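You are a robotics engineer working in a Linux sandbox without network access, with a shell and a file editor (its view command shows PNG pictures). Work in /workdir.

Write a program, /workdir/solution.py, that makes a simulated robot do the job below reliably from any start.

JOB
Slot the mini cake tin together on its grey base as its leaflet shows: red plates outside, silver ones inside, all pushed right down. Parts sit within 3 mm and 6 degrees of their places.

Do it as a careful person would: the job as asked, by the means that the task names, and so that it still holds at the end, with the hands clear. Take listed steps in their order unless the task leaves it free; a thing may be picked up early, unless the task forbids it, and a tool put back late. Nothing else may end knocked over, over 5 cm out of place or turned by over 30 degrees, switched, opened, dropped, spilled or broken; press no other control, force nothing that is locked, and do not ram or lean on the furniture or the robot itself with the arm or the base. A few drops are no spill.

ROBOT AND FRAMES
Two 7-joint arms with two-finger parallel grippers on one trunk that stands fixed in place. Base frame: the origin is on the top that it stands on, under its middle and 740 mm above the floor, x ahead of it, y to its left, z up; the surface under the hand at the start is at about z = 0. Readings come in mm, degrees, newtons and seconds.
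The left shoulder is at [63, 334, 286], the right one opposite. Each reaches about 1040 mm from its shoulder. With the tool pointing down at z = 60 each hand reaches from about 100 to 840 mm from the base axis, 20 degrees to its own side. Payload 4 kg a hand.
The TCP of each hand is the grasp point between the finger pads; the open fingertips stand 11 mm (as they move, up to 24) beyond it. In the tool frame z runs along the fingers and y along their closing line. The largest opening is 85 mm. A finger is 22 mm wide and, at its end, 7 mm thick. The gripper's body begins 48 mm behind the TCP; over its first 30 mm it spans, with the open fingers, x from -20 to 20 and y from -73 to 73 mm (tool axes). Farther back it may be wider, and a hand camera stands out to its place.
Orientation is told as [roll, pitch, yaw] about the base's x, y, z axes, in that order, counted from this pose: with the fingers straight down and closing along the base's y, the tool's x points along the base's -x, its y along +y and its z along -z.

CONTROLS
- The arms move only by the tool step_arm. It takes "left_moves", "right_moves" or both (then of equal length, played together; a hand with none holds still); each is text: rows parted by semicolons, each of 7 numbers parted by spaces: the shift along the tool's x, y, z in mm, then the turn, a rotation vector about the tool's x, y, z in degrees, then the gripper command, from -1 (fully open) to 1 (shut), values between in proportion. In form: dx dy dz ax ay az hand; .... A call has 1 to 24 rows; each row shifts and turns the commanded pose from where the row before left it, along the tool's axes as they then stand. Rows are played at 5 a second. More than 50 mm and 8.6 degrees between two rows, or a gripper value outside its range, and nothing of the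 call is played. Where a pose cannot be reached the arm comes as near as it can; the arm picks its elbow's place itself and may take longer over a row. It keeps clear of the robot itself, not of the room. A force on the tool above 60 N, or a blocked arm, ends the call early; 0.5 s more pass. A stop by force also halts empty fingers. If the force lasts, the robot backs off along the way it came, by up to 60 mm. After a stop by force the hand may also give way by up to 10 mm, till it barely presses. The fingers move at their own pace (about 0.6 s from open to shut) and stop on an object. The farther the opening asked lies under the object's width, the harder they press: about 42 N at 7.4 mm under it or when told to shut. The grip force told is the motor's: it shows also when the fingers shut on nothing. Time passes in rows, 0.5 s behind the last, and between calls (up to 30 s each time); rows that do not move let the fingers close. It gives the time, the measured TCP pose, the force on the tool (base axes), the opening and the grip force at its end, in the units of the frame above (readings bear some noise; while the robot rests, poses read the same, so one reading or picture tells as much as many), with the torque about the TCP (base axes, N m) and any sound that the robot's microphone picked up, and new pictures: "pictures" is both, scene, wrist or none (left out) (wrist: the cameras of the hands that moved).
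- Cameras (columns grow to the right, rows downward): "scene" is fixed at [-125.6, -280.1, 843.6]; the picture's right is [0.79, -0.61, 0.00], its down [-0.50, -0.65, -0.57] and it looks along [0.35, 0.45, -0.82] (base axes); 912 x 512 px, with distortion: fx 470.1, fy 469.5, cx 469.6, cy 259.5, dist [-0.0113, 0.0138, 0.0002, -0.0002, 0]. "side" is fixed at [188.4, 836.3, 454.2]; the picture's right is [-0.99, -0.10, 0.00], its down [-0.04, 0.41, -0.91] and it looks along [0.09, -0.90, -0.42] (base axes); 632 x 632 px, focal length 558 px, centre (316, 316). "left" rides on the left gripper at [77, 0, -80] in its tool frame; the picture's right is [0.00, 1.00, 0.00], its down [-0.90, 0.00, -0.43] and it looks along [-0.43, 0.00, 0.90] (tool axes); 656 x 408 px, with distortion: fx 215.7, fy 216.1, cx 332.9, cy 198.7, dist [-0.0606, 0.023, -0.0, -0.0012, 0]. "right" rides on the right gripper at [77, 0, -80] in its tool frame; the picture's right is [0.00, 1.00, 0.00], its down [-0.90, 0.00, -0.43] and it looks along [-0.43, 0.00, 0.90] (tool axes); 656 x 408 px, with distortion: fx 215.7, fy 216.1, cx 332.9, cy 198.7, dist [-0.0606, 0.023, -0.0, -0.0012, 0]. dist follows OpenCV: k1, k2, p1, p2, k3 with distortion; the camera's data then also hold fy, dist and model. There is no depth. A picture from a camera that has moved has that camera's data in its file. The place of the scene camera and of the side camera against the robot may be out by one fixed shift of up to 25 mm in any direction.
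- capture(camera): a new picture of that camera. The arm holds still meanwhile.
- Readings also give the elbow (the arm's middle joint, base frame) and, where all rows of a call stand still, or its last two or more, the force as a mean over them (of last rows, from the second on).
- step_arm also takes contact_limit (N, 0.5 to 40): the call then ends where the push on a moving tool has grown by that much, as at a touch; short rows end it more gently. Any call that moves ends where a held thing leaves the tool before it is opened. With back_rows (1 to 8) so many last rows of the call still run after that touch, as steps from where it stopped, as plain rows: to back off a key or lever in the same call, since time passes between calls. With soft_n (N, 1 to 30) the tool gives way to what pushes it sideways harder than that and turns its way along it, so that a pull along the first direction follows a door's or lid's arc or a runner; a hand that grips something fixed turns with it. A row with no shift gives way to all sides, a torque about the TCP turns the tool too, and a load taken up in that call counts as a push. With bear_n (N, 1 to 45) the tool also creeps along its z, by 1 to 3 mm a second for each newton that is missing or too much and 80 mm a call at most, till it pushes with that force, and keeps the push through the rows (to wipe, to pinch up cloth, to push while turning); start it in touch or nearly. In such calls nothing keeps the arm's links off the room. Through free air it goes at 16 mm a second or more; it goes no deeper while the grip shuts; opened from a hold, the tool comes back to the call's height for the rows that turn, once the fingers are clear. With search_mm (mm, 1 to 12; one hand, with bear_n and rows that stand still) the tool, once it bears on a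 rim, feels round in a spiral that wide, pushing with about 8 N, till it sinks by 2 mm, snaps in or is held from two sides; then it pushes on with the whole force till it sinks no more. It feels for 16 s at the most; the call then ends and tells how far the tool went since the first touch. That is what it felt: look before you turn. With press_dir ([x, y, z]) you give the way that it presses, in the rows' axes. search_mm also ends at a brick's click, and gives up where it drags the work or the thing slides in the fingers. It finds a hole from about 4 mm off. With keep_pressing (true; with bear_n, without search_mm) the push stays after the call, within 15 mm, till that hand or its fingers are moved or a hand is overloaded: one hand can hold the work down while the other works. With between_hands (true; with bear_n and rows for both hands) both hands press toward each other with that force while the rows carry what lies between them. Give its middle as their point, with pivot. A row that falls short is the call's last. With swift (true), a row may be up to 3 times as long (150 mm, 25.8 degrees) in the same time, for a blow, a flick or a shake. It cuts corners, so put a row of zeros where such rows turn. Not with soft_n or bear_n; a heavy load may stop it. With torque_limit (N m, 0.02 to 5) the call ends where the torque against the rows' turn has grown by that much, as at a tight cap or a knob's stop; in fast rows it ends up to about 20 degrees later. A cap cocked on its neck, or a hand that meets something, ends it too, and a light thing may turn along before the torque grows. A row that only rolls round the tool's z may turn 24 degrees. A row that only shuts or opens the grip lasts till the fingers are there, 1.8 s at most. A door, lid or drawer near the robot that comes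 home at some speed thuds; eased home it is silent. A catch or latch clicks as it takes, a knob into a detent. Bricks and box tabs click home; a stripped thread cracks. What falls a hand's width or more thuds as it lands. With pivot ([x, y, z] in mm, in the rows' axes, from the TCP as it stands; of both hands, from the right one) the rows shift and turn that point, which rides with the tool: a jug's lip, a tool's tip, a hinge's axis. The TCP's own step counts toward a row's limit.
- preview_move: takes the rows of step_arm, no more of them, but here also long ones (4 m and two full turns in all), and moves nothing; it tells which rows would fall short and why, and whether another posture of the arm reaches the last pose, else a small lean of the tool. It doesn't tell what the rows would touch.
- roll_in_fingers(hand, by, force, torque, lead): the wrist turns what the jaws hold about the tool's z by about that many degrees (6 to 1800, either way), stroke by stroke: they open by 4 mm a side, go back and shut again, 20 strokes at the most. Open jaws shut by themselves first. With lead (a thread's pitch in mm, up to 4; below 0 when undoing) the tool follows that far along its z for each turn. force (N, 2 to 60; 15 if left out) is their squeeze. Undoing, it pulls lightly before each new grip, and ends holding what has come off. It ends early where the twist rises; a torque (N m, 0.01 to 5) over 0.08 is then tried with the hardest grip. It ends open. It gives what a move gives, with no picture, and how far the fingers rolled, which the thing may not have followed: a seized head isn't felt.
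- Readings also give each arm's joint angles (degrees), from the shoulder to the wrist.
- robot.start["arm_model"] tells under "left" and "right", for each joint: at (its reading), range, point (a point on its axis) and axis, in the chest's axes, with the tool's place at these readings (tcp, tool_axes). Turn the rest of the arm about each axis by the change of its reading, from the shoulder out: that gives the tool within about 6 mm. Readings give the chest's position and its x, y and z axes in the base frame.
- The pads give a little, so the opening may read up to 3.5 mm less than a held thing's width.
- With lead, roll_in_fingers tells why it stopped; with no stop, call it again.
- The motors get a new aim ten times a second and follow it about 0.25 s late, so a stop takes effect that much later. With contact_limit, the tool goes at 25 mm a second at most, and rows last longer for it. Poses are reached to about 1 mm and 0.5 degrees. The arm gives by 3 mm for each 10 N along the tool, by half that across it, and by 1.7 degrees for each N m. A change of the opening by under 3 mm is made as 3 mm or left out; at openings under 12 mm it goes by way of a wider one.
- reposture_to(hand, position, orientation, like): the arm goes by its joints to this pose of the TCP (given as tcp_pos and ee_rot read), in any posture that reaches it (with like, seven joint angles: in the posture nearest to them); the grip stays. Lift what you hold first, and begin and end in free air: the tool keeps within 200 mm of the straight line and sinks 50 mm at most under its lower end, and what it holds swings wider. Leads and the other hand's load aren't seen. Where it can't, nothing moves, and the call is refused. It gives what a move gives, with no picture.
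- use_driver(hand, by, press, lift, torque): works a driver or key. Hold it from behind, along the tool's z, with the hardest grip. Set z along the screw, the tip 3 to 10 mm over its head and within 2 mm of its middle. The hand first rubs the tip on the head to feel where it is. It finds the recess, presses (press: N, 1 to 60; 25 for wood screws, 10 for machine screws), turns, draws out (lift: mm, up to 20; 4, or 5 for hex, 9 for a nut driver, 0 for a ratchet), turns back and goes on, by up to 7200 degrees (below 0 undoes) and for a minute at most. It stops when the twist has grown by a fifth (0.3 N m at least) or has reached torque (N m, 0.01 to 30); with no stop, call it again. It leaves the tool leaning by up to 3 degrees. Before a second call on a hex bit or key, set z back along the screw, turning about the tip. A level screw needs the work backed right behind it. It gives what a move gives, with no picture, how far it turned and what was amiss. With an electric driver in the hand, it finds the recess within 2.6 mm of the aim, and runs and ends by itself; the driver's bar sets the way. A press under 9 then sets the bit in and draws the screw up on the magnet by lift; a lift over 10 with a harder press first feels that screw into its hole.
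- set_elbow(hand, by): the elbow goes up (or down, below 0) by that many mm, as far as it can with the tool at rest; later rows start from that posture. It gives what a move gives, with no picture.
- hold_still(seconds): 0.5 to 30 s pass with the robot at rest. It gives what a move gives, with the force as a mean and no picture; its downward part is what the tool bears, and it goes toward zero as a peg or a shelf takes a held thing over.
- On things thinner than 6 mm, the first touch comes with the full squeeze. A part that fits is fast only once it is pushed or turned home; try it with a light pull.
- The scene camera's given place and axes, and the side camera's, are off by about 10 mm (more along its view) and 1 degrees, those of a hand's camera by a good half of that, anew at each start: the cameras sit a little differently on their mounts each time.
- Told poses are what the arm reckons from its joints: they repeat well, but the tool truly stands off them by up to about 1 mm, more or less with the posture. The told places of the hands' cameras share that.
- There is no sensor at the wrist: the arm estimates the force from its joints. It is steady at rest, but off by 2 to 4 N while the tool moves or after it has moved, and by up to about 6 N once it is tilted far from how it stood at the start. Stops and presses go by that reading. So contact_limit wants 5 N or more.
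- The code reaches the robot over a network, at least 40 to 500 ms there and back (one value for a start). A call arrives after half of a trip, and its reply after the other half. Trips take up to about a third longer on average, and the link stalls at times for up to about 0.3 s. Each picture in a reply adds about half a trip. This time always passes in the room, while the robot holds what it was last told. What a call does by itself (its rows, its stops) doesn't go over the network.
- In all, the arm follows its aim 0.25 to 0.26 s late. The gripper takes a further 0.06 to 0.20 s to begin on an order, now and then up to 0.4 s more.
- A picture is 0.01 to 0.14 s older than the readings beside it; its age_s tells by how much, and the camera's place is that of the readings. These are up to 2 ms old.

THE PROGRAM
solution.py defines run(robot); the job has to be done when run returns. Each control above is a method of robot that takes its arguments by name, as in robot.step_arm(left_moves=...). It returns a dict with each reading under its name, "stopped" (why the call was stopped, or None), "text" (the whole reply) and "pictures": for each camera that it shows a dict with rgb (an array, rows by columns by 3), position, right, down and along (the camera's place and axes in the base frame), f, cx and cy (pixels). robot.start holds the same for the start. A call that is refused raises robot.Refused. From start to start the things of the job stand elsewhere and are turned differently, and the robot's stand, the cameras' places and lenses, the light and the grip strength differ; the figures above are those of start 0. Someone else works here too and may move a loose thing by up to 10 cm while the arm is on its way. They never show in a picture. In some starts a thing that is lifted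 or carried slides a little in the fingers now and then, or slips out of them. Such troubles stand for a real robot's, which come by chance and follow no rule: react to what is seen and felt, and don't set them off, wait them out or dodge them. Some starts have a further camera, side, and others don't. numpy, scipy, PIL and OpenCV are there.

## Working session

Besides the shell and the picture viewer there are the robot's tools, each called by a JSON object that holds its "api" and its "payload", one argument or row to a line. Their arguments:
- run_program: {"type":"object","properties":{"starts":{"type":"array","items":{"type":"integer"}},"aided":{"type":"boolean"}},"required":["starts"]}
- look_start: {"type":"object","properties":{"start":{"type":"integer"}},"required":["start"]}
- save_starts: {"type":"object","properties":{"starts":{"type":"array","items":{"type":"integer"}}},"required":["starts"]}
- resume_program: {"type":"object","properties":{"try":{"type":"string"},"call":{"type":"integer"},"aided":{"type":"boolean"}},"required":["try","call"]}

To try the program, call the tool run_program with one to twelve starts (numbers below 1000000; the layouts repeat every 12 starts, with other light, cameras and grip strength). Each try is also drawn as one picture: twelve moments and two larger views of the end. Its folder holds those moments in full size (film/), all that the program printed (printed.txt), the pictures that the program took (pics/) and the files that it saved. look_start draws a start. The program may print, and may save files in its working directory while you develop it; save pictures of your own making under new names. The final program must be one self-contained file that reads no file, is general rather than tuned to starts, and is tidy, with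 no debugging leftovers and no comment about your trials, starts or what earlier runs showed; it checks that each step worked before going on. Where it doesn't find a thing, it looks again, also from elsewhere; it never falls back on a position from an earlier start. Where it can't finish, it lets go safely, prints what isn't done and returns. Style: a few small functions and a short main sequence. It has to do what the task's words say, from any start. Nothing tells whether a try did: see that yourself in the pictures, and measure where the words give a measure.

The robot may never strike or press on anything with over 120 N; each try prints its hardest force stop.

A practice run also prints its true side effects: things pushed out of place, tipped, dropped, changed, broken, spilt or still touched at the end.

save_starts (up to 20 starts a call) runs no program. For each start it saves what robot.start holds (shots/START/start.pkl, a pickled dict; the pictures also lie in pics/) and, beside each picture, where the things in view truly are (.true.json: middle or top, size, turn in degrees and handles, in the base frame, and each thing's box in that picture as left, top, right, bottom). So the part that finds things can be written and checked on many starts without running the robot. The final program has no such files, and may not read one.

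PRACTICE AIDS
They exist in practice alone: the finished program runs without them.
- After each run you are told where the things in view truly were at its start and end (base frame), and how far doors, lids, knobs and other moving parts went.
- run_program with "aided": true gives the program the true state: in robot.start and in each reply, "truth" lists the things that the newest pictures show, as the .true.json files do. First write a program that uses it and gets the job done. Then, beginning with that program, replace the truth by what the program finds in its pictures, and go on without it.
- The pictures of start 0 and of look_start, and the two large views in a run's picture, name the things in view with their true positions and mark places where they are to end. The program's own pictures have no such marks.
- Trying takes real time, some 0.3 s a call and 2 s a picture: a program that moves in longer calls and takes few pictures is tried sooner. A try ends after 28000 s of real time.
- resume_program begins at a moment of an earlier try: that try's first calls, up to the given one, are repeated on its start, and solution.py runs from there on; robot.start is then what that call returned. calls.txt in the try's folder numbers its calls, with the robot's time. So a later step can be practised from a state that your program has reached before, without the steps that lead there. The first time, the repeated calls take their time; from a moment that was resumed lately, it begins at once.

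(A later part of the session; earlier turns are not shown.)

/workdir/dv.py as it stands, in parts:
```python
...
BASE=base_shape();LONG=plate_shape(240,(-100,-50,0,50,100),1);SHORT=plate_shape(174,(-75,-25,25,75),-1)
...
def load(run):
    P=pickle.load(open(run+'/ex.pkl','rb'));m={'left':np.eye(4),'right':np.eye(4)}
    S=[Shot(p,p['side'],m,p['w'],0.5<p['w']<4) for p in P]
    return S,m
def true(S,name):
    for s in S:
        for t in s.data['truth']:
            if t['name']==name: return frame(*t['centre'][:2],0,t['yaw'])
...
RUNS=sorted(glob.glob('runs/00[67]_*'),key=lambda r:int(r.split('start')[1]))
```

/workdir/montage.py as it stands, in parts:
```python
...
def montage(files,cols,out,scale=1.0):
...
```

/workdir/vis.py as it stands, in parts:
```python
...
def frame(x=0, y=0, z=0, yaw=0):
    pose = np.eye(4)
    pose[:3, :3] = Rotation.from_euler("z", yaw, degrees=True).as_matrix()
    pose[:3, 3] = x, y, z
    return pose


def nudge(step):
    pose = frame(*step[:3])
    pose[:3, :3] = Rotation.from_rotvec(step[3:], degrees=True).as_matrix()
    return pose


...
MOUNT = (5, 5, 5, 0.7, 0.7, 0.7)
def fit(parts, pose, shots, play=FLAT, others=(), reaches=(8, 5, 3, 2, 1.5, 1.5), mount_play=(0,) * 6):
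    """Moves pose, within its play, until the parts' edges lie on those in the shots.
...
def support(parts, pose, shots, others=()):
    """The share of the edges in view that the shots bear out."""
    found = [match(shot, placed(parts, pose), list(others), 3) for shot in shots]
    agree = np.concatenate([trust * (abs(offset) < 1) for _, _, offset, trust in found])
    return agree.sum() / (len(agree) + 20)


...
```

```bash
cd /workdir; ls; cat vis.py
```

```text
__pycache__
aided.py
cal0.npy
cal0.py
dv.py
geo.py
lib0.py
lib1.py
montage.py
pics
runs
shots
solution.py
start0
t1.py
v
vis.py
import cv2
import numpy as np
from scipy.spatial.transform import Rotation

UP = np.array([0.0, 0.0, 1.0])
HEIGHT, FLOOR, RACK_FLOOR, RACK_PITCH = 48, 4, 8, 34


def frame(x=0, y=0, z=0, yaw=0):
    pose = np.eye(4)
    pose[:3, :3] = Rotation.from_euler("z", yaw, degrees=True).as_matrix()
    pose[:3, 3] = x, y, z
    return pose


def nudge(step):
    pose = frame(*step[:3])
    pose[:3, :3] = Rotation.from_rotvec(step[3:], degrees=True).as_matrix()
    return pose


def apply(pose, points):
    return points @ pose[:3, :3].T + pose[:3, 3]


def yaw_of(pose):
    return np.degrees(np.arctan2(pose[1, 0], pose[0, 0]))


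class Shape:
    """Points along a part's edges, their directions, and boxes that block the view."""

    def __init__(self, lines, boxes):
        points, ways = [], []
        for line in lines:
            for a, b in zip(np.array(line, float), np.array(line[1:], float)):
                length = np.linalg.norm(b - a)
                count = int(np.ceil(length / (3 if length < 30 else 5)))
                points += [a + (b - a) * (i + 0.5) / count for i in range(count)]
                ways += [(b - a) / length] * count
        self.points, self.ways = np.array(points), np.array(ways)
        self.boxes = np.sort(np.array(boxes, float), axis=1) + np.array([[0.2], [-0.2]])


def spans(middles, gap, half):
    """The stretches of -half..half that are left between gaps."""
    cuts = [-half] + [m + side * gap for m in middles for side in (-1, 1)] + [half]
    return list(zip(cuts[::2], cuts[1::2]))


def block_lines(x0, x1, y0, y1, z0, z1):
    corners = [(x0, y0), (x1, y0), (x1, y1), (x0, y1)]
    return ([[(x, y, z1) for x, y in corners + corners[:1]]]
            + [[(x, y, z0), (x, y, z1)] for x, y in corners])


def base_shape():
    lines = [[(-111, y, FLOOR), (111, y, FLOOR)] for y in (-93, 93)]
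    boxes = []
    for s in (-1, 1):
        lines += [[(s * 124.5, -93, 0), (s * 124.5, -93, 26), (s * 124.5, 93, 26), (s * 124.5, 93, 0)]]
        lines += [[(s * 111, y, FLOOR), (s * 111, y, 22)] for y in (-93, 93)]
        boxes.append([(s * 123, -93, 0), (s * 124.5, 93, 26)])
        for a, b in spans((-75, -25, 25, 75), 4, 93):
            lines += block_lines(s * 111, s * 121, a, b, FLOOR, 22)[:1]
            boxes.append([(s * 111, a, 0), (s * 124.5, b, 22)])
    return Shape(lines, boxes)


def plate_shape(length, slots, mouth):
    """A plate about its middle; its slots open upward (mouth 1) or downward (-1)."""
    x, z = length / 2, mouth * HEIGHT / 2
    outline = [(-x, -z), (-x, z)]
    for s in slots:
        outline += [(s - 4.5, z), (s - 1.4, z * 0.8), (s - 1.4, 0), (s + 1.4, 0), (s + 1.4, z * 0.8), (s + 4.5, z)]
    outline += [(x, z), (x, -z), (-x, -z)]
    return Shape([[(u, y, v) for u, v in outline] for y in (-1, 1)], [[(-x, -1, -z), (x, 1, z)]])


def rack_shape(length, places):
    x, y = length / 2, max(places) + 16
    lines, boxes = block_lines(-x, x, -y, y, 0, RACK_FLOOR), [[(-x, -y, 0), (x, y, RACK_FLOOR)]]
    for s in (-1, 1):
        for a, b in spans(places, 1.5, y):
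            lines += block_lines(s * (x - 17), s * (x - 3), a, b, RACK_FLOOR, 24)
            boxes.append([(s * (x - 17), a, 0), (s * (x - 3), b, 24)])
    return Shape(lines, boxes)


class Shot:
    """A picture of a hand camera; mounts holds each camera's correction against its told place."""

    def __init__(self, picture, side, mounts, opening, holding=False):
        self.data, self.side, self.mounts, self.opening, self.holding = picture, side, mounts, opening, holding
        self.image = cv2.GaussianBlur(np.sqrt(picture["rgb"].astype(np.float32) * 255), (0, 0), 0.6)
        self.told = frame(*picture["position"])
        self.told[:3, :3] = Rotation.from_matrix(
            np.transpose([picture["right"], picture["down"], picture["along"]])).as_matrix()

    @property
    def pose(self):
        return self.told @ self.mounts[self.side]

    def pixels(self, points):
        d, local = self.data, apply(np.linalg.inv(self.pose), points)
        x, y = np.moveaxis(local[..., :2] / np.maximum(local[..., 2:], 1), -1, 0)
        k1, k2, p1, p2, k3 = d["dist"]
        r = x * x + y * y
        gain = 1 + r * (k1 + r * (k2 + r * k3))
        return np.stack([d["f"] * (x * gain + 2 * p1 * x * y + p2 * (r + 2 * x * x)) + d["cx"] - 0.5,
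                         d["fy"] * (y * gain + 2 * p2 * x * y + p1 * (r + 2 * y * y)) + d["cy"] - 0.5], -1)

    def clear(self, pixels):
        """Which pixels lie in the picture and off the hand and its load."""
        column, row = pixels[..., 0], pixels[..., 1]
        across = abs(column - self.data["cx"])
        inside = (column > 4) & (column < self.image.shape[1] - 5) & (row > 4) & (row < 272)
        fingers = (row > 208) & (abs(across - 1.1 * self.opening) < 45)
        return inside & ~fingers & ~(self.holding & (across < 25))

    def edges(self, pixels, normals, reach):
        """Offset along each normal to the best edge within reach, and that edge's strength."""
        steps = np.arange(-reach - 1, reach + 1.1, 0.5)
        line = pixels[:, None] + steps[:, None] * normals[:, None]
        beside = (normals[:, ::-1] * [1, -1])[:, None]
        colour = np.mean([cv2.remap(self.image, (line + k * beside).astype(np.float32), None, cv2.INTER_CUBIC)
                          for k in (-1.2, 0, 1.2)], axis=0)
        slope = np.linalg.norm(colour[:, 2:] - colour[:, :-2], axis=2)
        before, here, after, steps = slope[:, :-2], slope[:, 1:-1], slope[:, 2:], steps[2:-2]
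        merit = ((here >= before) & (here > after)) * np.sqrt(here) * np.exp(-0.85 * (steps / reach) ** 2)
        best = np.arange(len(pixels)), merit.argmax(1)
        a, b, c = before[best], here[best], after[best]
        return steps[best[1]] + 0.25 * (a - c) / np.minimum(a - 2 * b + c, -1e-6), b * (merit[best] > 0)


def gather(parts):
    """Edge points and directions of (shape, pose) pairs in their common frame."""
    return (np.concatenate([apply(pose, shape.points) for shape, pose in parts]),
            np.concatenate([shape.ways @ pose[:3, :3].T for shape, pose in parts]))


def hidden(eye, points, parts):
    blocked = np.zeros(len(points), bool)
    for shape, pose in parts:
        back = np.linalg.inv(pose)
        start = apply(back, eye)
        ray = (apply(back, points) - start + 1e-9)[:, None]
        low, high = (shape.boxes[:, 0] - start) / ray, (shape.boxes[:, 1] - start) / ray
        enter, leave = np.minimum(low, high).max(2), np.maximum(low, high).min(2)
        blocked |= ((enter < leave) & (enter < 1) & (leave > 0)).any(1)
    return blocked


def placed(parts, pose):
    return [(shape, pose @ within) for shape, within in parts]


def match(shot, parts, others, reach):
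    """For each edge point in view: its place, pixels per mm across the edge, offset to the picture's edge, trust."""
    points, ways = gather(parts)
    keep = shot.clear(shot.pixels(points))
    keep[keep] = ~hidden(shot.pose[:3, 3], points[keep], parts + others)
    points, ways = points[keep], ways[keep]
    if not len(points):
        return points, points, np.zeros(0), np.zeros(0)
    pixels = shot.pixels(points)
    rates = (shot.pixels(points[:, None] + 0.1 * np.eye(3)) - pixels[:, None]) / 0.1
    along = np.einsum("ni,nij->nj", ways, rates)
    normals = along[:, ::-1] * [1, -1] / (np.linalg.norm(along, axis=1, keepdims=True) + 1e-9)
    offset, strength = shot.edges(pixels, normals, reach)
    return points, np.einsum("nij,nj->ni", rates, normals), offset, np.clip(strength / 4 - 0.5, 0, 1)


def leverage(pose, points, rates):
    """Pixels by which edges shift per mm and per degree of a nudge of this frame."""
    turn = np.radians(np.cross(points - pose[:3, 3], rates))
    return np.hstack([rates @ pose[:3, :3], turn @ pose[:3, :3]])


FLAT = (20, 20, 0, 0, 0, 10)
MOUNT = (5, 5, 5, 0.7, 0.7, 0.7)


def fit(parts, pose, shots, play=FLAT, others=(), reaches=(8, 5, 3, 2, 1.5, 1.5), mount_play=(0,) * 6):
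    """Moves pose, within its play, until the parts' edges lie on those in the shots.

    With mount_play the mount of the shots' camera is corrected as well."""
    play, total = np.r_[play, mount_play], np.zeros(12)
    for reach in reaches:
        found = [(shot, *match(shot, placed(parts, pose), list(others), reach)) for shot in shots]
        slopes = play * np.vstack([np.hstack([leverage(pose, points, rates), -leverage(shot.pose, points, rates)])
                                   for shot, points, rates, _, _ in found])
        offset, trust = (np.concatenate([f[i] for f in found]) for i in (3, 4))
        step = np.zeros(12)
        for _ in range(6):
            weight = trust / (1 + ((offset - slopes @ step) / (reach / 3)) ** 2)
            step = np.linalg.solve(slopes.T @ (weight[:, None] * slopes) + np.eye(12),
                                   slopes.T @ (weight * offset) - total)
        total += step
        pose = pose @ nudge((step * play)[:6])
        shots[0].mounts[shots[0].side] = shots[0].mounts[shots[0].side] @ nudge((step * play)[6:])
    return pose


def support(parts, pose, shots, others=()):
    """The share of the edges in view that the shots bear out."""
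    found = [match(shot, placed(parts, pose), list(others), 3) for shot in shots]
    agree = np.concatenate([trust * (abs(offset) < 1) for _, _, offset, trust in found])
    return agree.sum() / (len(agree) + 20)


CELL = 4
GRID = np.stack(np.meshgrid(np.arange(-120, 760, CELL / 2), np.arange(-680, 760, CELL / 2), indexing="ij"), -1)


def edge_maps(shots, height):
    """How clearly the shots show an edge at this height, for each cell of the table and 18 directions."""
    maps = 0
    for shot in shots:
        pixels = shot.pixels(np.dstack([GRID, np.full(GRID.shape[:2], height)])).clip(-9, 9999)
        plan = cv2.remap(shot.image, pixels.astype(np.float32), None, cv2.INTER_LINEAR)
        gx, gy = cv2.Sobel(plan, -1, 0, 1) / 8, cv2.Sobel(plan, -1, 1, 0) / 8
        xx, yy, xy = (gx * gx).sum(2), (gy * gy).sum(2), (gx * gy).sum(2)
        size = np.sqrt(xx + yy)
        size = shot.clear(pixels) * size / (size + 5)
        bins = np.round(np.arctan2(-2 * xy, yy - xx) / np.radians(20))
        layers = [size * (abs((bins - i + 9) % 18 - 9) <= 1) for i in range(18)]
        maps = np.maximum(maps, [cv2.dilate(layer, np.ones((3, 3)))[::2, ::2] for layer in layers])
    return maps


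def guesses(parts, shots, count=6, rim=40):
    """The best few poses on the table, by how well the parts' level edges meet edges in the shots."""
    points, ways = gather(parts)
    level = (abs(ways[:, 2]) < 0.1) & ~hidden(1e4 * UP, points, parts)
    points, ways = (a[level][::max(1, level.sum() // 160)] for a in (points, ways))
    heights = np.round(points[:, 2] / 4) * 4
    maps = {height: edge_maps(shots, height) for height in set(heights)}
    rows, columns = np.array(GRID.shape[:2]) // 2 - 2 * rim
    yaws = np.arange(0, 360, 2)
    score = np.zeros((len(yaws), rows, columns), np.float32)
    for total, yaw in zip(score, yaws):
        cells = np.round(apply(frame(yaw=yaw), points)[:, :2] / CELL).astype(int) + rim
        bins = np.round((np.degrees(np.arctan2(ways[:, 1], ways[:, 0])) + yaw) / 10).astype(int) % 18
        for (i, j), way, height in zip(cells, bins, heights):
            total += maps[height][way, i:i + rows, j:j + columns]
    for _ in range(count):
        k, i, j = np.unravel_index(score.argmax(), score.shape)
        yield frame(*GRID[2 * (i + rim), 2 * (j + rim)], 0, yaws[k])
        score[np.arange(k - 5, k + 6) % len(yaws), max(i - 3, 0):i + 4, max(j - 3, 0):j + 4] = 0
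```

```bash
cd /workdir; cat lib1.py; cat aided.py; cat dv.py; cat t1.py; cat montage.py
```

```text
import numpy as np, pickle
from scipy.spatial.transform import Rotation as Rot
DOWN=np.diag([-1.,1.,-1.])
UP=np.array([0,0,1.])
def axes(yaw,lean=0,roll=0): return Rot.from_euler('xyz',[roll,-lean,yaw],degrees=True).as_matrix()@DOWN
def heading(a): return np.array([np.cos(np.radians(a)),np.sin(np.radians(a)),0])
def wrap(a,mid=0,span=360): return mid+(a-mid+span/2)%span-span/2
class Hand:
    def __init__(s,robot,side,shared):
        s.robot,s.side,s.sh=robot,side,shared;s.opening=85
        s.shoulder=np.array([63,334 if side=='left' else -334,286.]);s.sync()
    def sync(s): s.aim=np.r_[s.pos,s.angles()]
    def read(s,k): return s.sh['last'][s.side+'_'+k]
    @property
    def pos(s): return np.array(s.read('tcp_pos'),float)
    def bearing(s,p): d=np.asarray(p)-s.shoulder;return np.degrees(np.arctan2(d[1],d[0]))
    def angles(s):
        r,p,y=s.read('ee_rot');q7=s.read('joint angles')[6]*(-1 if s.side=='left' else 1)
        return np.array([wrap(y,s.bearing(s.pos)+q7-180),-p,r])
    def facing(s,p,yaw,span=180): return wrap(yaw,s.bearing(p)-180,span)
    def go(s,*way,opening=None,step=45,settle=1,**kw):
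        if opening is not None: s.opening=opening
        a=s.aim;rows=[]
        for p,yaw,lean in way or [(a[:3],a[3],a[4])]:
            b=np.r_[p,yaw,lean,0]
            n=int(max(1,np.ceil(np.linalg.norm((b-a)[:3])/step),np.ceil(np.linalg.norm((b-a)[3:])/8)))
            for t in range(n):
                u,v=a+(b-a)*t/n,a+(b-a)*(t+1)/n;R=axes(*u[3:])
                rows.append([*(R.T@(v-u)[:3]),*Rot.from_matrix(R.T@axes(*v[3:])).as_rotvec(degrees=True),1-s.opening/42.5])
            a=b
        rows+=[[0]*6+[1-s.opening/42.5]]*settle;s.aim=a
        for i in range(0,len(rows),24):
            k=dict(kw)
            if i+24<len(rows): k.pop('pictures',None)
            r=s.rows(rows[i:i+24],**k)
            if r['stopped'] or 'out of reach' in r['text']: s.sync();return r
        if 'contact_limit' not in kw: s.aim=s.aim+.5*(np.r_[s.pos,s.angles()]-s.aim)
        return r
    def rows(s,rows,**k):
        r=s.sh['last']=s.robot.step_arm(**{s.side+'_moves':';'.join(' '.join(f'{x:.3f}' for x in w) for w in rows)},**k)
        extra=[l for l in r['text'].split('\n') if not l.startswith(('clock','left_','right_','chest','left joints','right joints'))]
        if extra or r['stopped']: print('   >>',str(extra)[:110])
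        s.sh.setdefault('log',[]).append((s.side,'rows',rows,s.read('joint angles'),s.pos,s.angles()))
        return r
    def swing(s,p,yaw,lean):
        b=s.bearing(p);k=-1 if s.side=='left' else 1
        r=s.sh['last']=s.robot.reposture_to(hand=s.side,position=[float(x) for x in p],orientation=[0,-lean,float(wrap(yaw))],like=[k*b,25,0,110,0,60,k*(180+yaw-b)])
        s.aim=np.r_[p,yaw,lean,0]
        s.sh.setdefault('log',[]).append((s.side,'swing',s.aim,s.read('joint angles'),s.pos,s.angles()))
        if r['stopped']: print('   >> swing',r['stopped']);s.sync()
    def grip(s,opening):
        s.opening=opening;return s.rows([[0]*6+[1-opening/42.5]])
    def rep(s,tag=''):
        print(f"{tag:10s}",s.side[0],s.sh['last']['clock'],s.read('tcp_pos'),s.read('ee_rot'),'F',s.read('wrist_force'),'T',s.read('torque'),'w',s.read('gripper_width'),s.read('grip_force'),'q',[round(x) for x in s.read('joint angles')])
    def pic(s,tag=''):
        r=s.robot.capture(camera=s.side);p=r['pictures'][s.side]
        p.update(tag=tag,side=s.side,w=s.read('gripper_width'),tcp=(s.pos,axes(*s.angles())),truth=r.get('truth'))
        s.sh.setdefault('pics',[]).append(p);return p
import sys; sys.path.insert(0,'/workdir')
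from lib1 import *
LEAN=15
def run(robot):
    sh={'last':robot.start};L=Hand(robot,'left',sh);R=Hand(robot,'right',sh)
    known={};notes=[];out=sys.stdout;sys.stdout=open('log.txt','w')
    def note(*a): notes.append(' '.join(str(x) for x in a));print('!!',*a)
    def look(h,tag):
        T=h.pic(tag)['truth']
        for t in T:
            if 'tin' in t['name'] and 'side' not in t['name'] and 'divider' not in t['name'] or 'rack' in t['name']:
                o=known.get(t['name'])
                if o and (np.linalg.norm(np.array(o['centre'])-t['centre'])>1.5 or abs(o['yaw']-t['yaw'])>1): note('MOVED',tag,sh['last']['clock'],t['name'],o['centre'],o['yaw'],'->',t['centre'],t['yaw'])
                known[t['name']]=t
        return T
    park={'left':np.array([370,310,220.]),'right':np.array([370,-270,220.])}
    try:
      for h in (L,R):
        h.go((park[h.side]+50*UP,h.aim[3],0))
        h.swing(park[h.side],-180,0);look(h,'s1')
      for h in (R,L):
        b=known['cake tin base'];c=np.array([*b['centre'][:2],0])
        mid=h.bearing(c)-180
        for dy,z in ((-90,190),(0,120),(90,150)):
            y=mid+dy;h.swing(c+z*UP+30*heading(y),y,0);look(h,'cal')
        h.swing(park[h.side],-180,0)
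      for name,slots in (('long tin divider',(-25,25)),('long tin side',(-75,75)),('short tin divider',(0,-50,50)),('short tin side',(-100,100))):
            h,o=(L,R) if name.startswith('long') else (R,L)
            todo=list(slots)
            while todo:
                off=todo[0]
                rk=known['long plate rack' if h is L else 'short plate rack'];g=np.array([*rk['centre'][:2],160.]);yaw=h.facing(g,rk['yaw'])
                h.swing(g-35*heading(yaw),yaw,8)
                def choose(T):
                    c=[t for t in T if t['name']==name and 31<t['centre'][2]<34 and t['tilt']<10]
                    c=max(c,key=lambda t:np.hypot(*(np.array(t['centre'])-known['cake tin base']['centre'])[:2]))
                    yaw=h.facing(c['centre'],c['yaw'])
                    return np.array(c['centre'])+24*UP-3*heading(yaw),yaw
                g,yaw=choose(look(h,'rack'))
                print('==',name,off,g,yaw,sh['last']['clock'])
                for _ in range(3):
                    h.go((g+50*UP,yaw,LEAN),opening=24);g2,yaw=choose(look(h,'above'))
                    d=np.linalg.norm(g2-g);g=g2
                    if d<2: break
                    note('plate moved',d)
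                h.go((g,yaw,LEAN),contact_limit=10)
                h.grip(0)
                r=h.go((g+25*UP,yaw,LEAN),(g+80*UP,yaw,LEAN),step=15)
                prev=[0]
                def held(tag):
                    T=look(h,tag)
                    m=min([t for t in T if t['name']==name],key=lambda t:np.linalg.norm(t['centre']-h.pos))
                    a=h.angles()[0];d=np.array(m['centre'])-h.pos;d=np.array([d@heading(a),d@heading(a+90),d[2]])-[3,0,-24]
                    if abs(np.linalg.norm(d)-prev[0])>2.2 and tag!='after': note('slide',name,off,tag,np.round(d,1),m['tilt']);prev[0]=np.linalg.norm(d)
                    return d
                def lost(tag):
                    if h.read('gripper_width')>1: return 0
                    z=h.pos;t=sh['last']['clock'];robot.hold_still(seconds=1);T=look(h,'lost')+look(o,'lost')+robot.capture(camera='scene')['truth']
                    m=min([t for t in T if t['name']==name],key=lambda t:np.linalg.norm(t['centre']-h.pos))
                    note('LOST',name,off,tag,t,z,'from',np.round(g),'now',m['centre'],m['yaw'],m['tilt'],m['size'])
                    return 1 if m['tilt']<10 and 31<m['centre'][2]<34 else 2
                k=lost('lift')
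                if k==2: return
                if k: h.go((g+90*UP,yaw,LEAN),opening=85);continue
                d=held('lifted')
                def target():
                    base=known['cake tin base']
                    py=base['yaw']+(0 if h is L else 90)
                    t=np.array([*base['centre'][:2],52.])+off*heading(py+90);yaw=h.facing(t,py)
                    return t-3*heading(yaw),yaw
                t,yaw=target()
                h.go((t+84*UP,yaw,LEAN))
                if lost('carry'): return
                d=held('over')
                t,yaw=target();t=t-d[0]*heading(yaw)*(abs(d[0])>1.6)
                z0=32 if h is L else 58
                h.go((t+(z0-d[2])*UP,yaw,LEAN))
                if lost('hover'): return
                d=held('hover')
                r=h.go((t+(-d[2]-6)*UP,yaw,LEAN),contact_limit=15,step=10);h.rep('in')
                if lost('insert'): return
                h.grip(20)
                h.go((t+90*UP,yaw,LEAN),opening=20);held('after');todo.pop(0)
                h.go(opening=85,settle=0)
            if name=='long tin side': L.swing(park['left'],-180,0)
      R.swing(park['right'],-180,0);note('done')
    finally:
        pickle.dump(sh['pics'],open('ex.pkl','wb'));pickle.dump((sh['log'],robot.start['arm_model']),open('log.pkl','wb'))
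        sys.stdout.close();sys.stdout=out
        print('\n'.join(notes))
from vis import *
import pickle,glob
from montage import montage
np.set_printoptions(precision=2,suppress=True,linewidth=200)
BASE=base_shape();LONG=plate_shape(240,(-100,-50,0,50,100),1);SHORT=plate_shape(174,(-75,-25,25,75),-1)
LP=(-51,-17,17,51);SP=(-68,-34,0,34,68)
LR=rack_shape(130,LP);SR=rack_shape(120,SP)
def load(run):
    P=pickle.load(open(run+'/ex.pkl','rb'));m={'left':np.eye(4),'right':np.eye(4)}
    S=[Shot(p,p['side'],m,p['w'],0.5<p['w']<4) for p in P]
    return S,m
def true(S,name):
    for s in S:
        for t in s.data['truth']:
            if t['name']==name: return frame(*t['centre'][:2],0,t['yaw'])
def err(a,b):
    d=np.linalg.inv(b)@a;return np.array([d[0,3],d[1,3],(yaw_of(d)+90)%180-90])
def vec(m): return np.r_[m[:3,3],Rotation.from_matrix(m[:3,:3]).as_rotvec(degrees=True)]
def draw(s,parts,others=(),S=3,crop=True,gam=.6):
    im=cv2.resize((255*(s.data['rgb'][...,::-1]/255.)**gam).astype(np.uint8),None,fx=S,fy=S,interpolation=cv2.INTER_CUBIC)
    P,_,o,t=match(s,parts,list(others),3);uv=(s.pixels(P)+.5)*S-.5
    for p,a,b in zip(uv,o,t): cv2.circle(im,tuple(np.round(p*8).astype(int)),9,(0,255,0) if abs(a)<1 and b>.5 else (255,0,255),-1,cv2.LINE_AA,3)
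    if crop and len(uv):
        a=np.maximum(uv.min(0)-25,0).astype(int);b=(uv.max(0)+25).astype(int);im=im[a[1]:b[1],a[0]:b[0]]
    return im
RUNS=sorted(glob.glob('runs/00[67]_*'),key=lambda r:int(r.split('start')[1]))
from dv import *
import time
for r in RUNS:
    S,m=load(r);T=true(S,'cake tin base');t=time.time();out=[]
    s1=[s for s in S if s.data['tag']=='s1']
    parts=[(BASE,np.eye(4))]
    G=[fit(parts,g,s1[:1]) for g in guesses(parts,s1)];sc=[support(parts,g,s1[:1]) for g in G]
    g=G[int(np.argmax(sc))];print(r[5:],np.array(sc),err(g,T),round(time.time()-t,1))
    for side in m:
        c=[s for s in S if s.side==side and s.data['tag'] in('cal','s1')]
        p=fit(parts,g,c,reaches=(12,8,6,4,3,2,1.5,1.5),mount_play=MOUNT)
        print('    ',err(p,T),vec(m[side]),np.array([support(parts,p,[s]) for s in c]))
    pickle.dump((m,p),open(r+'/cal.pkl','wb'))
import sys,cv2,numpy as np
def montage(files,cols,out,scale=1.0):
    ims=[cv2.imread(f) if isinstance(f,str) else f for f in files]
    ims=[cv2.resize(i,None,fx=scale,fy=scale,interpolation=cv2.INTER_AREA if scale<1 else cv2.INTER_CUBIC) for i in ims]
    h=max(i.shape[0] for i in ims);w=max(i.shape[1] for i in ims)
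    rows=(len(ims)+cols-1)//cols
    M=np.zeros((rows*h,cols*w,3),np.uint8)
    for k,i in enumerate(ims):
        M[k//cols*h:k//cols*h+i.shape[0],k%cols*w:k%cols*w+i.shape[1]]=i
    cv2.imwrite(out,M)
if __name__=='__main__':
    montage(sys.argv[4:],int(sys.argv[2]),sys.argv[1],float(sys.argv[3]))
```

```bash
cd /workdir; python t1.py 2>&1 | head -50; ls runs runs/007_start8; python -c "
from dv import *
S,m=load('runs/007_start8')
print([(s.side[0],s.data['tag']) for s in S])
print(S[0].data.keys())
ims=[s.data['rgb'][...,::-1] for s in S[:8]]
montage(ims,2,'v/a.png',1.2)
"
```

```text
006_start2 [0.82 0.82 0.54 0.53 0.34 0.34] [ 2.88  3.19 -0.19] 1.6
     [-0.18 -0.97  0.16] [-0.4  -1.48 -0.66  0.11  0.46 -0.14] [0.82 0.92 0.85 0.9 ]
     [-1.43  0.57  0.22] [-4.99  6.29  2.55  0.12  0.27  0.34] [0.72 0.87 0.82 0.83]
006_start4 [0.48 0.48 0.49 0.49 0.32 0.32] [-23.57   4.76  -0.29] 1.5
     [-16.28  -1.04   0.31] [-2.17  3.63  4.63  0.19 -0.22 -0.19] [0.48 0.56 0.46 0.53]
     [-17.56   0.07  -0.15] [ 3.86 -0.93  2.93 -0.69 -0.32 -0.1 ] [0.35 0.66 0.27 0.39]
006_start5 [0.66 0.66 0.36 0.52 0.4  0.33] [ 3.95  4.09 -0.91] 1.6
     [ 1.21  0.79 -0.64] [ 4.34  0.72  3.24 -0.07 -0.29  0.27] [0.76 0.93 0.79 0.78]
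     [ 3.16  2.29 -0.68] [ 7.38  5.3   4.46 -0.05 -0.2   0.18] [0.54 0.52 0.46 0.51]
006_start6 [0.53 0.53 0.56 0.41 0.42 0.44] [-9.8  10.76  0.41] 1.5
     [-5.72  3.59  0.79] [-0.61 -6.09  3.41 -0.76 -0.13 -0.56] [0.48 0.48 0.3  0.4 ]
     [-3.97 -0.08 -0.93] [-3.2  -0.04  0.86 -0.15 -0.45  0.99] [0.83 0.35 0.36 0.53]
007_start7 [0.83 0.83 0.62 0.62 0.36 0.36] [ 8.72 -2.06 -0.59] 1.5
     [ 0.64 -0.13  0.01] [-1.8   5.94  1.59 -0.31  0.18 -0.27] [0.83 0.93 0.93 0.91]
     [ 6.6  -0.13  0.13] [-0.44 -1.47  2.85  0.3  -0.01  0.12] [0.51 0.47 0.51 0.57]
007_start8 [0.45 0.45 0.56 0.51 0.51 0.42] [11.72  5.25  0.19] 2.5
     [3.11 3.44 0.08] [-4.44  3.38  6.36  0.43  0.05 -0.11] [0.49 0.58 0.27 0.51]
     [10.69  0.89  0.27] [-1.29 -0.11  0.74 -0.07  0.93 -0.7 ] [0.65 0.52 0.35 0.39]
007_start9 [0.72 0.72 0.49 0.49 0.43 0.43] [-3.96  5.56  0.5 ] 1.8
     [-0.36 -0.64  0.14] [3.13 3.77 4.62 0.1  0.18 0.49] [0.74 0.87 0.75 0.84]
     [-0.72 -0.54  0.25] [-0.56 -1.45  5.47 -0.4  -0.39  0.3 ] [0.77 0.93 0.88 0.92]
007_start10 [0.8  0.8  0.45 0.58 0.48 0.53] [-4.93  0.51 -0.09] 2.0
     [-0.03  0.59 -0.14] [ 5.06  1.48 -1.3   0.31 -0.1  -0.04] [0.82 0.93 0.83 0.9 ]
     [-0.1   0.68 -0.02] [ 2.15 -5.06 -7.71 -0.39 -0.23  0.13] [0.75 0.91 0.84 0.92]
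007_start11 [0.44 0.55 0.75 0.75 0.36 0.32] [-8.21  4.74  0.86] 1.7
     [-0.97 -0.44  0.09] [-1.41  4.29 -6.49  0.3  -0.06  0.26] [0.87 0.94 0.85 0.88]
     [-0.75  0.04  0.11] [-5.6   1.61 -2.72 -0.11  0.65 -0.12] [0.58 0.91 0.69 0.89]
007_start12 [0.59 0.59 0.38 0.38 0.36 0.35] [ 2.18 -7.75  0.82] 1.7
     [-0.6   0.32  0.32] [ 0.94 -2.22  7.79  0.23 -0.45  0.21] [0.8  0.93 0.9  0.89]
     [0.66 0.73 0.22] [ 2.11  0.25 -6.39 -0.24  0.22  0.49] [0.75 0.94 0.85 0.84]
007_start13 [0.7  0.7  0.51 0.51 0.46 0.38] [ 6.12 -4.    0.17] 1.9
     [0.97 0.4  0.02] [-1.4  -2.77  2.45  0.13  0.1  -0.  ] [0.87 0.94 0.88 0.91]
     [-0.35 -0.05  0.06] [  0.06  -1.14 -10.98  -0.14  -0.21   0.28] [0.77 0.92 0.89 0.93]
007_start15 [0.64 0.64 0.45 0.44 0.31 0.3 ] [ 8.97 -6.2  -0.08] 1.9
     [ 2.03  0.36 -0.11] [ 2.04 -4.58 -6.97  0.02  0.03  0.11] [0.83 0.86 0.92 0.87]
     [ 1.34 -0.18 -0.24] [ 2.27  2.82  3.55 -0.28  0.14  0.78] [0.87 0.94 0.84 0.82]
runs:
002_start0
003_start0
004_start0
005_start1
005_start2
005_start3
005_start4
005_start5
005_start6
006_start2
006_start4
006_start5
006_start6
007_start10
007_start11
007_start12
007_start13
007_start15
007_start7
007_start8
007_start9

runs/007_start8:
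cal.pkl
calls.txt
ex.pkl
film
film.png
log.pkl
log.txt
pics
printed.txt
solution.py
[('l', 's1'), ('r', 's1'), ('r', 'cal'), ('r', 'cal'), ('r', 'cal'), ('l', 'cal'), ('l', 'cal'), ('l', 'cal'), ('l', 'rack'), ('l', 'above'), ('l', 'lifted'), ('l', 'over'), ('l', 'hover'), ('l', 'after'), ('l', 'rack'), ('l', 'above'), ('l', 'lifted'), ('l', 'over'), ('l', 'hover'), ('l', 'after'), ('l', 'rack'), ('l', 'above'), ('l', 'lifted'), ('l', 'over'), ('l', 'hover'), ('l', 'after'), ('l', 'rack'), ('l', 'above'), ('l', 'lifted'), ('l', 'over'), ('l', 'hover'), ('l', 'after'), ('r', 'rack'), ('r', 'above'), ('r', 'lifted'), ('r', 'over'), ('r', 'hover'), ('r', 'after'), ('r', 'rack'), ('r', 'above'), ('r', 'lifted'), ('r', 'over'), ('r', 'hover'), ('r', 'after'), ('r', 'rack'), ('r', 'above'), ('r', 'lifted'), ('r', 'over'), ('r', 'hover'), ('r', 'after'), ('r', 'rack'), ('r', 'above'), ('r', 'lifted'), ('r', 'over'), ('r', 'hover'), ('r', 'after'), ('r', 'rack'), ('r', 'above'), ('r', 'lifted'), ('r', 'over'), ('r', 'hover'), ('r', 'after')]
dict_keys(['position', 'right', 'down', 'along', 'f', 'cx', 'cy', 'fy', 'dist', 'model', 'age_s', 'rgb', 'tag', 'side', 'w', 'tcp', 'truth'])
```

View /workdir/v/a.png

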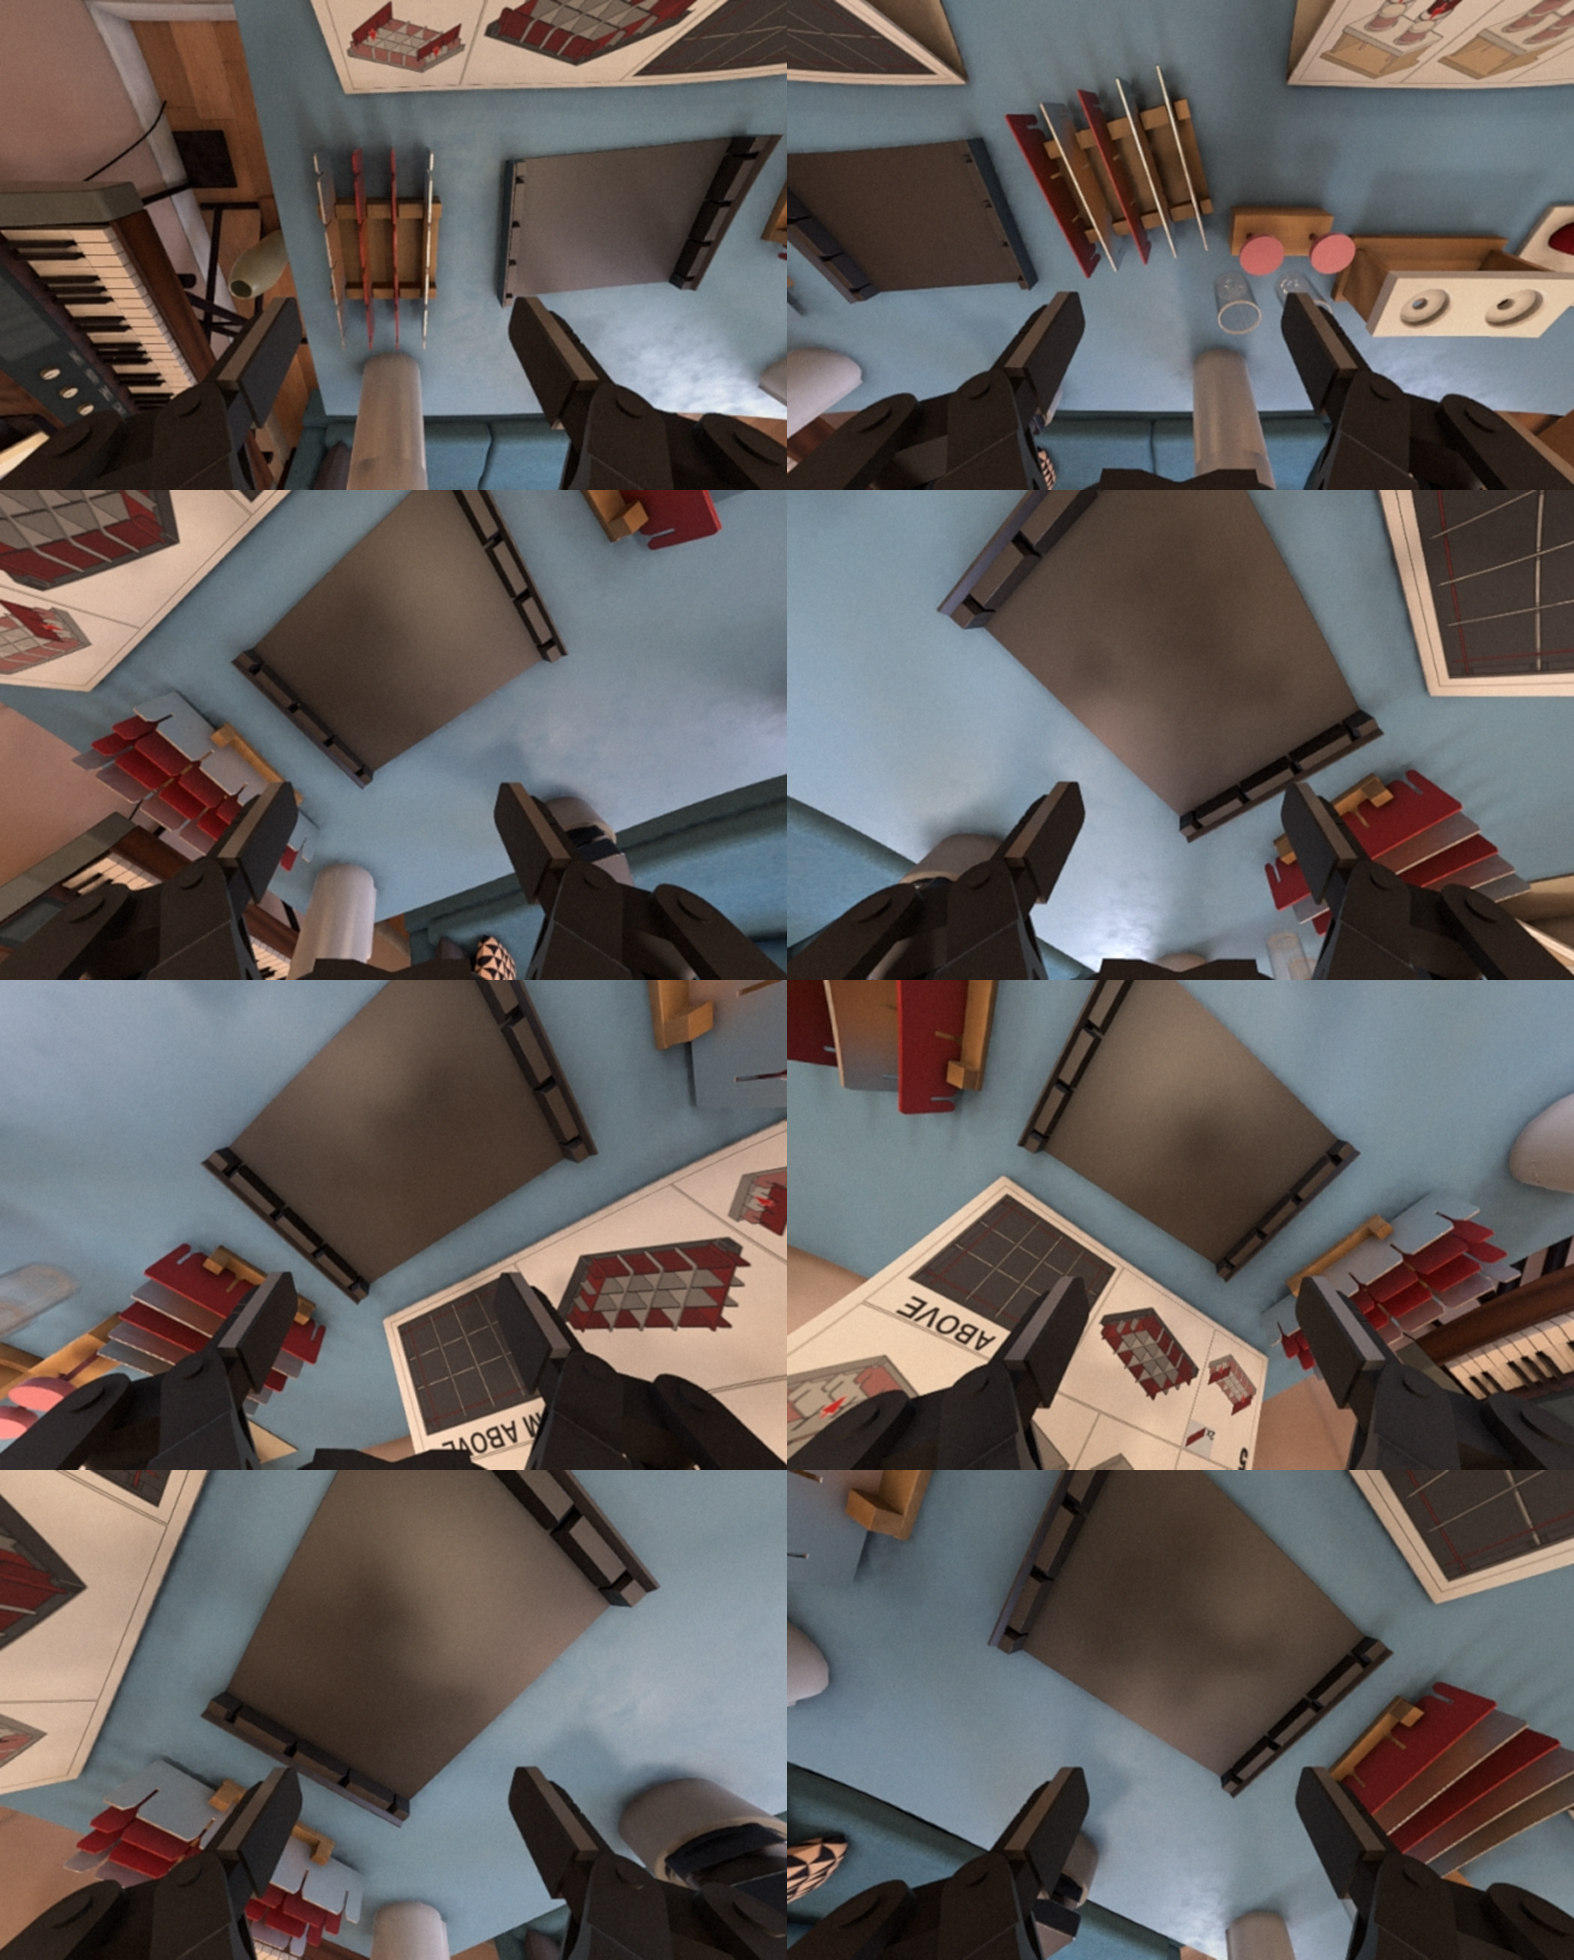

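```bash
cd /workdir; cat > t2.py <<'E'
from dv import *
import time
rng=np.random.default_rng(0)
for r in RUNS:
    S,m=load(r);T=true(S,'cake tin base')
    parts=[(BASE,np.eye(4))]
    for side in m:
        c=[s for s in S if s.side==side and s.data['tag'] in('cal',)]
        out=[];t=time.time()
        for k in range(12):
            g=T@frame(*rng.normal(0,7,2),0,rng.normal(0,1))
            m[side]=nudge(rng.normal(size=6)*MOUNT*.6)
            p=fit(parts,g,c,reaches=(16,12,8,6,4,3,2,1.5),mount_play=MOUNT)
            out.append(support(parts,p,c))
        print(r[9:],side[0],np.sort(out),round((time.time()-t)/12,2))
E
python t2.py
```

```text
start2 l [0.6  0.93 0.93 0.93 0.93 0.93 0.93 0.93 0.93 0.93 0.93 0.93] 0.11
start2 r [0.5  0.53 0.58 0.87 0.88 0.88 0.88 0.88 0.88 0.88 0.88 0.88] 0.11
start4 l [0.42 0.46 0.53 0.55 0.65 0.65 0.95 0.95 0.95 0.95 0.95 0.95] 0.11
start4 r [0.39 0.41 0.47 0.5  0.9  0.9  0.9  0.9  0.9  0.9  0.9  0.9 ] 0.1
start5 l [0.3  0.52 0.55 0.59 0.59 0.61 0.88 0.88 0.89 0.89 0.89 0.89] 0.12
start5 r [0.42 0.53 0.56 0.91 0.91 0.91 0.91 0.91 0.91 0.91 0.91 0.91] 0.12
start6 l [0.46 0.47 0.57 0.62 0.65 0.93 0.93 0.93 0.93 0.93 0.93 0.93] 0.12
start6 r [0.57 0.6  0.62 0.64 0.65 0.93 0.93 0.93 0.93 0.93 0.93 0.93] 0.12
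start7 l [0.58 0.97 0.97 0.97 0.97 0.97 0.97 0.97 0.97 0.97 0.97 0.97] 0.11
start7 r [0.64 0.95 0.95 0.95 0.95 0.95 0.95 0.95 0.95 0.95 0.95 0.95] 0.13
start8 l [0.49 0.49 0.51 0.51 0.52 0.53 0.58 0.95 0.95 0.95 0.95 0.95] 0.14
start8 r [0.48 0.5  0.58 0.94 0.94 0.94 0.94 0.94 0.94 0.94 0.95 0.95] 0.15
start9 l [0.58 0.6  0.6  0.63 0.89 0.89 0.89 0.89 0.9  0.9  0.9  0.9 ] 0.11
start9 r [0.49 0.6  0.6  0.6  0.61 0.65 0.96 0.96 0.96 0.96 0.96 0.96] 0.12
start10 l [0.44 0.49 0.64 0.94 0.94 0.94 0.94 0.94 0.94 0.94 0.94 0.94] 0.11
start10 r [0.49 0.57 0.57 0.64 0.93 0.93 0.93 0.93 0.93 0.93 0.93 0.94] 0.11
start11 l [0.43 0.55 0.55 0.56 0.94 0.94 0.94 0.94 0.94 0.94 0.94 0.94] 0.13
start11 r [0.53 0.53 0.6  0.6  0.64 0.94 0.94 0.94 0.94 0.94 0.94 0.95] 0.13
start12 l [0.53 0.58 0.62 0.62 0.63 0.95 0.95 0.95 0.95 0.95 0.95 0.95] 0.16
start12 r [0.56 0.6  0.92 0.92 0.92 0.92 0.92 0.93 0.93 0.93 0.93 0.93] 0.12
start13 l [0.48 0.51 0.67 0.96 0.96 0.96 0.96 0.96 0.96 0.96 0.96 0.96] 0.13
start13 r [0.49 0.58 0.6  0.95 0.95 0.95 0.95 0.95 0.95 0.95 0.95 0.95] 0.11
start15 l [0.49 0.53 0.58 0.59 0.92 0.92 0.92 0.92 0.92 0.92 0.92 0.92] 0.15
start15 r [0.5  0.54 0.54 0.59 0.59 0.65 0.67 0.92 0.92 0.92 0.92 0.92] 0.16
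```

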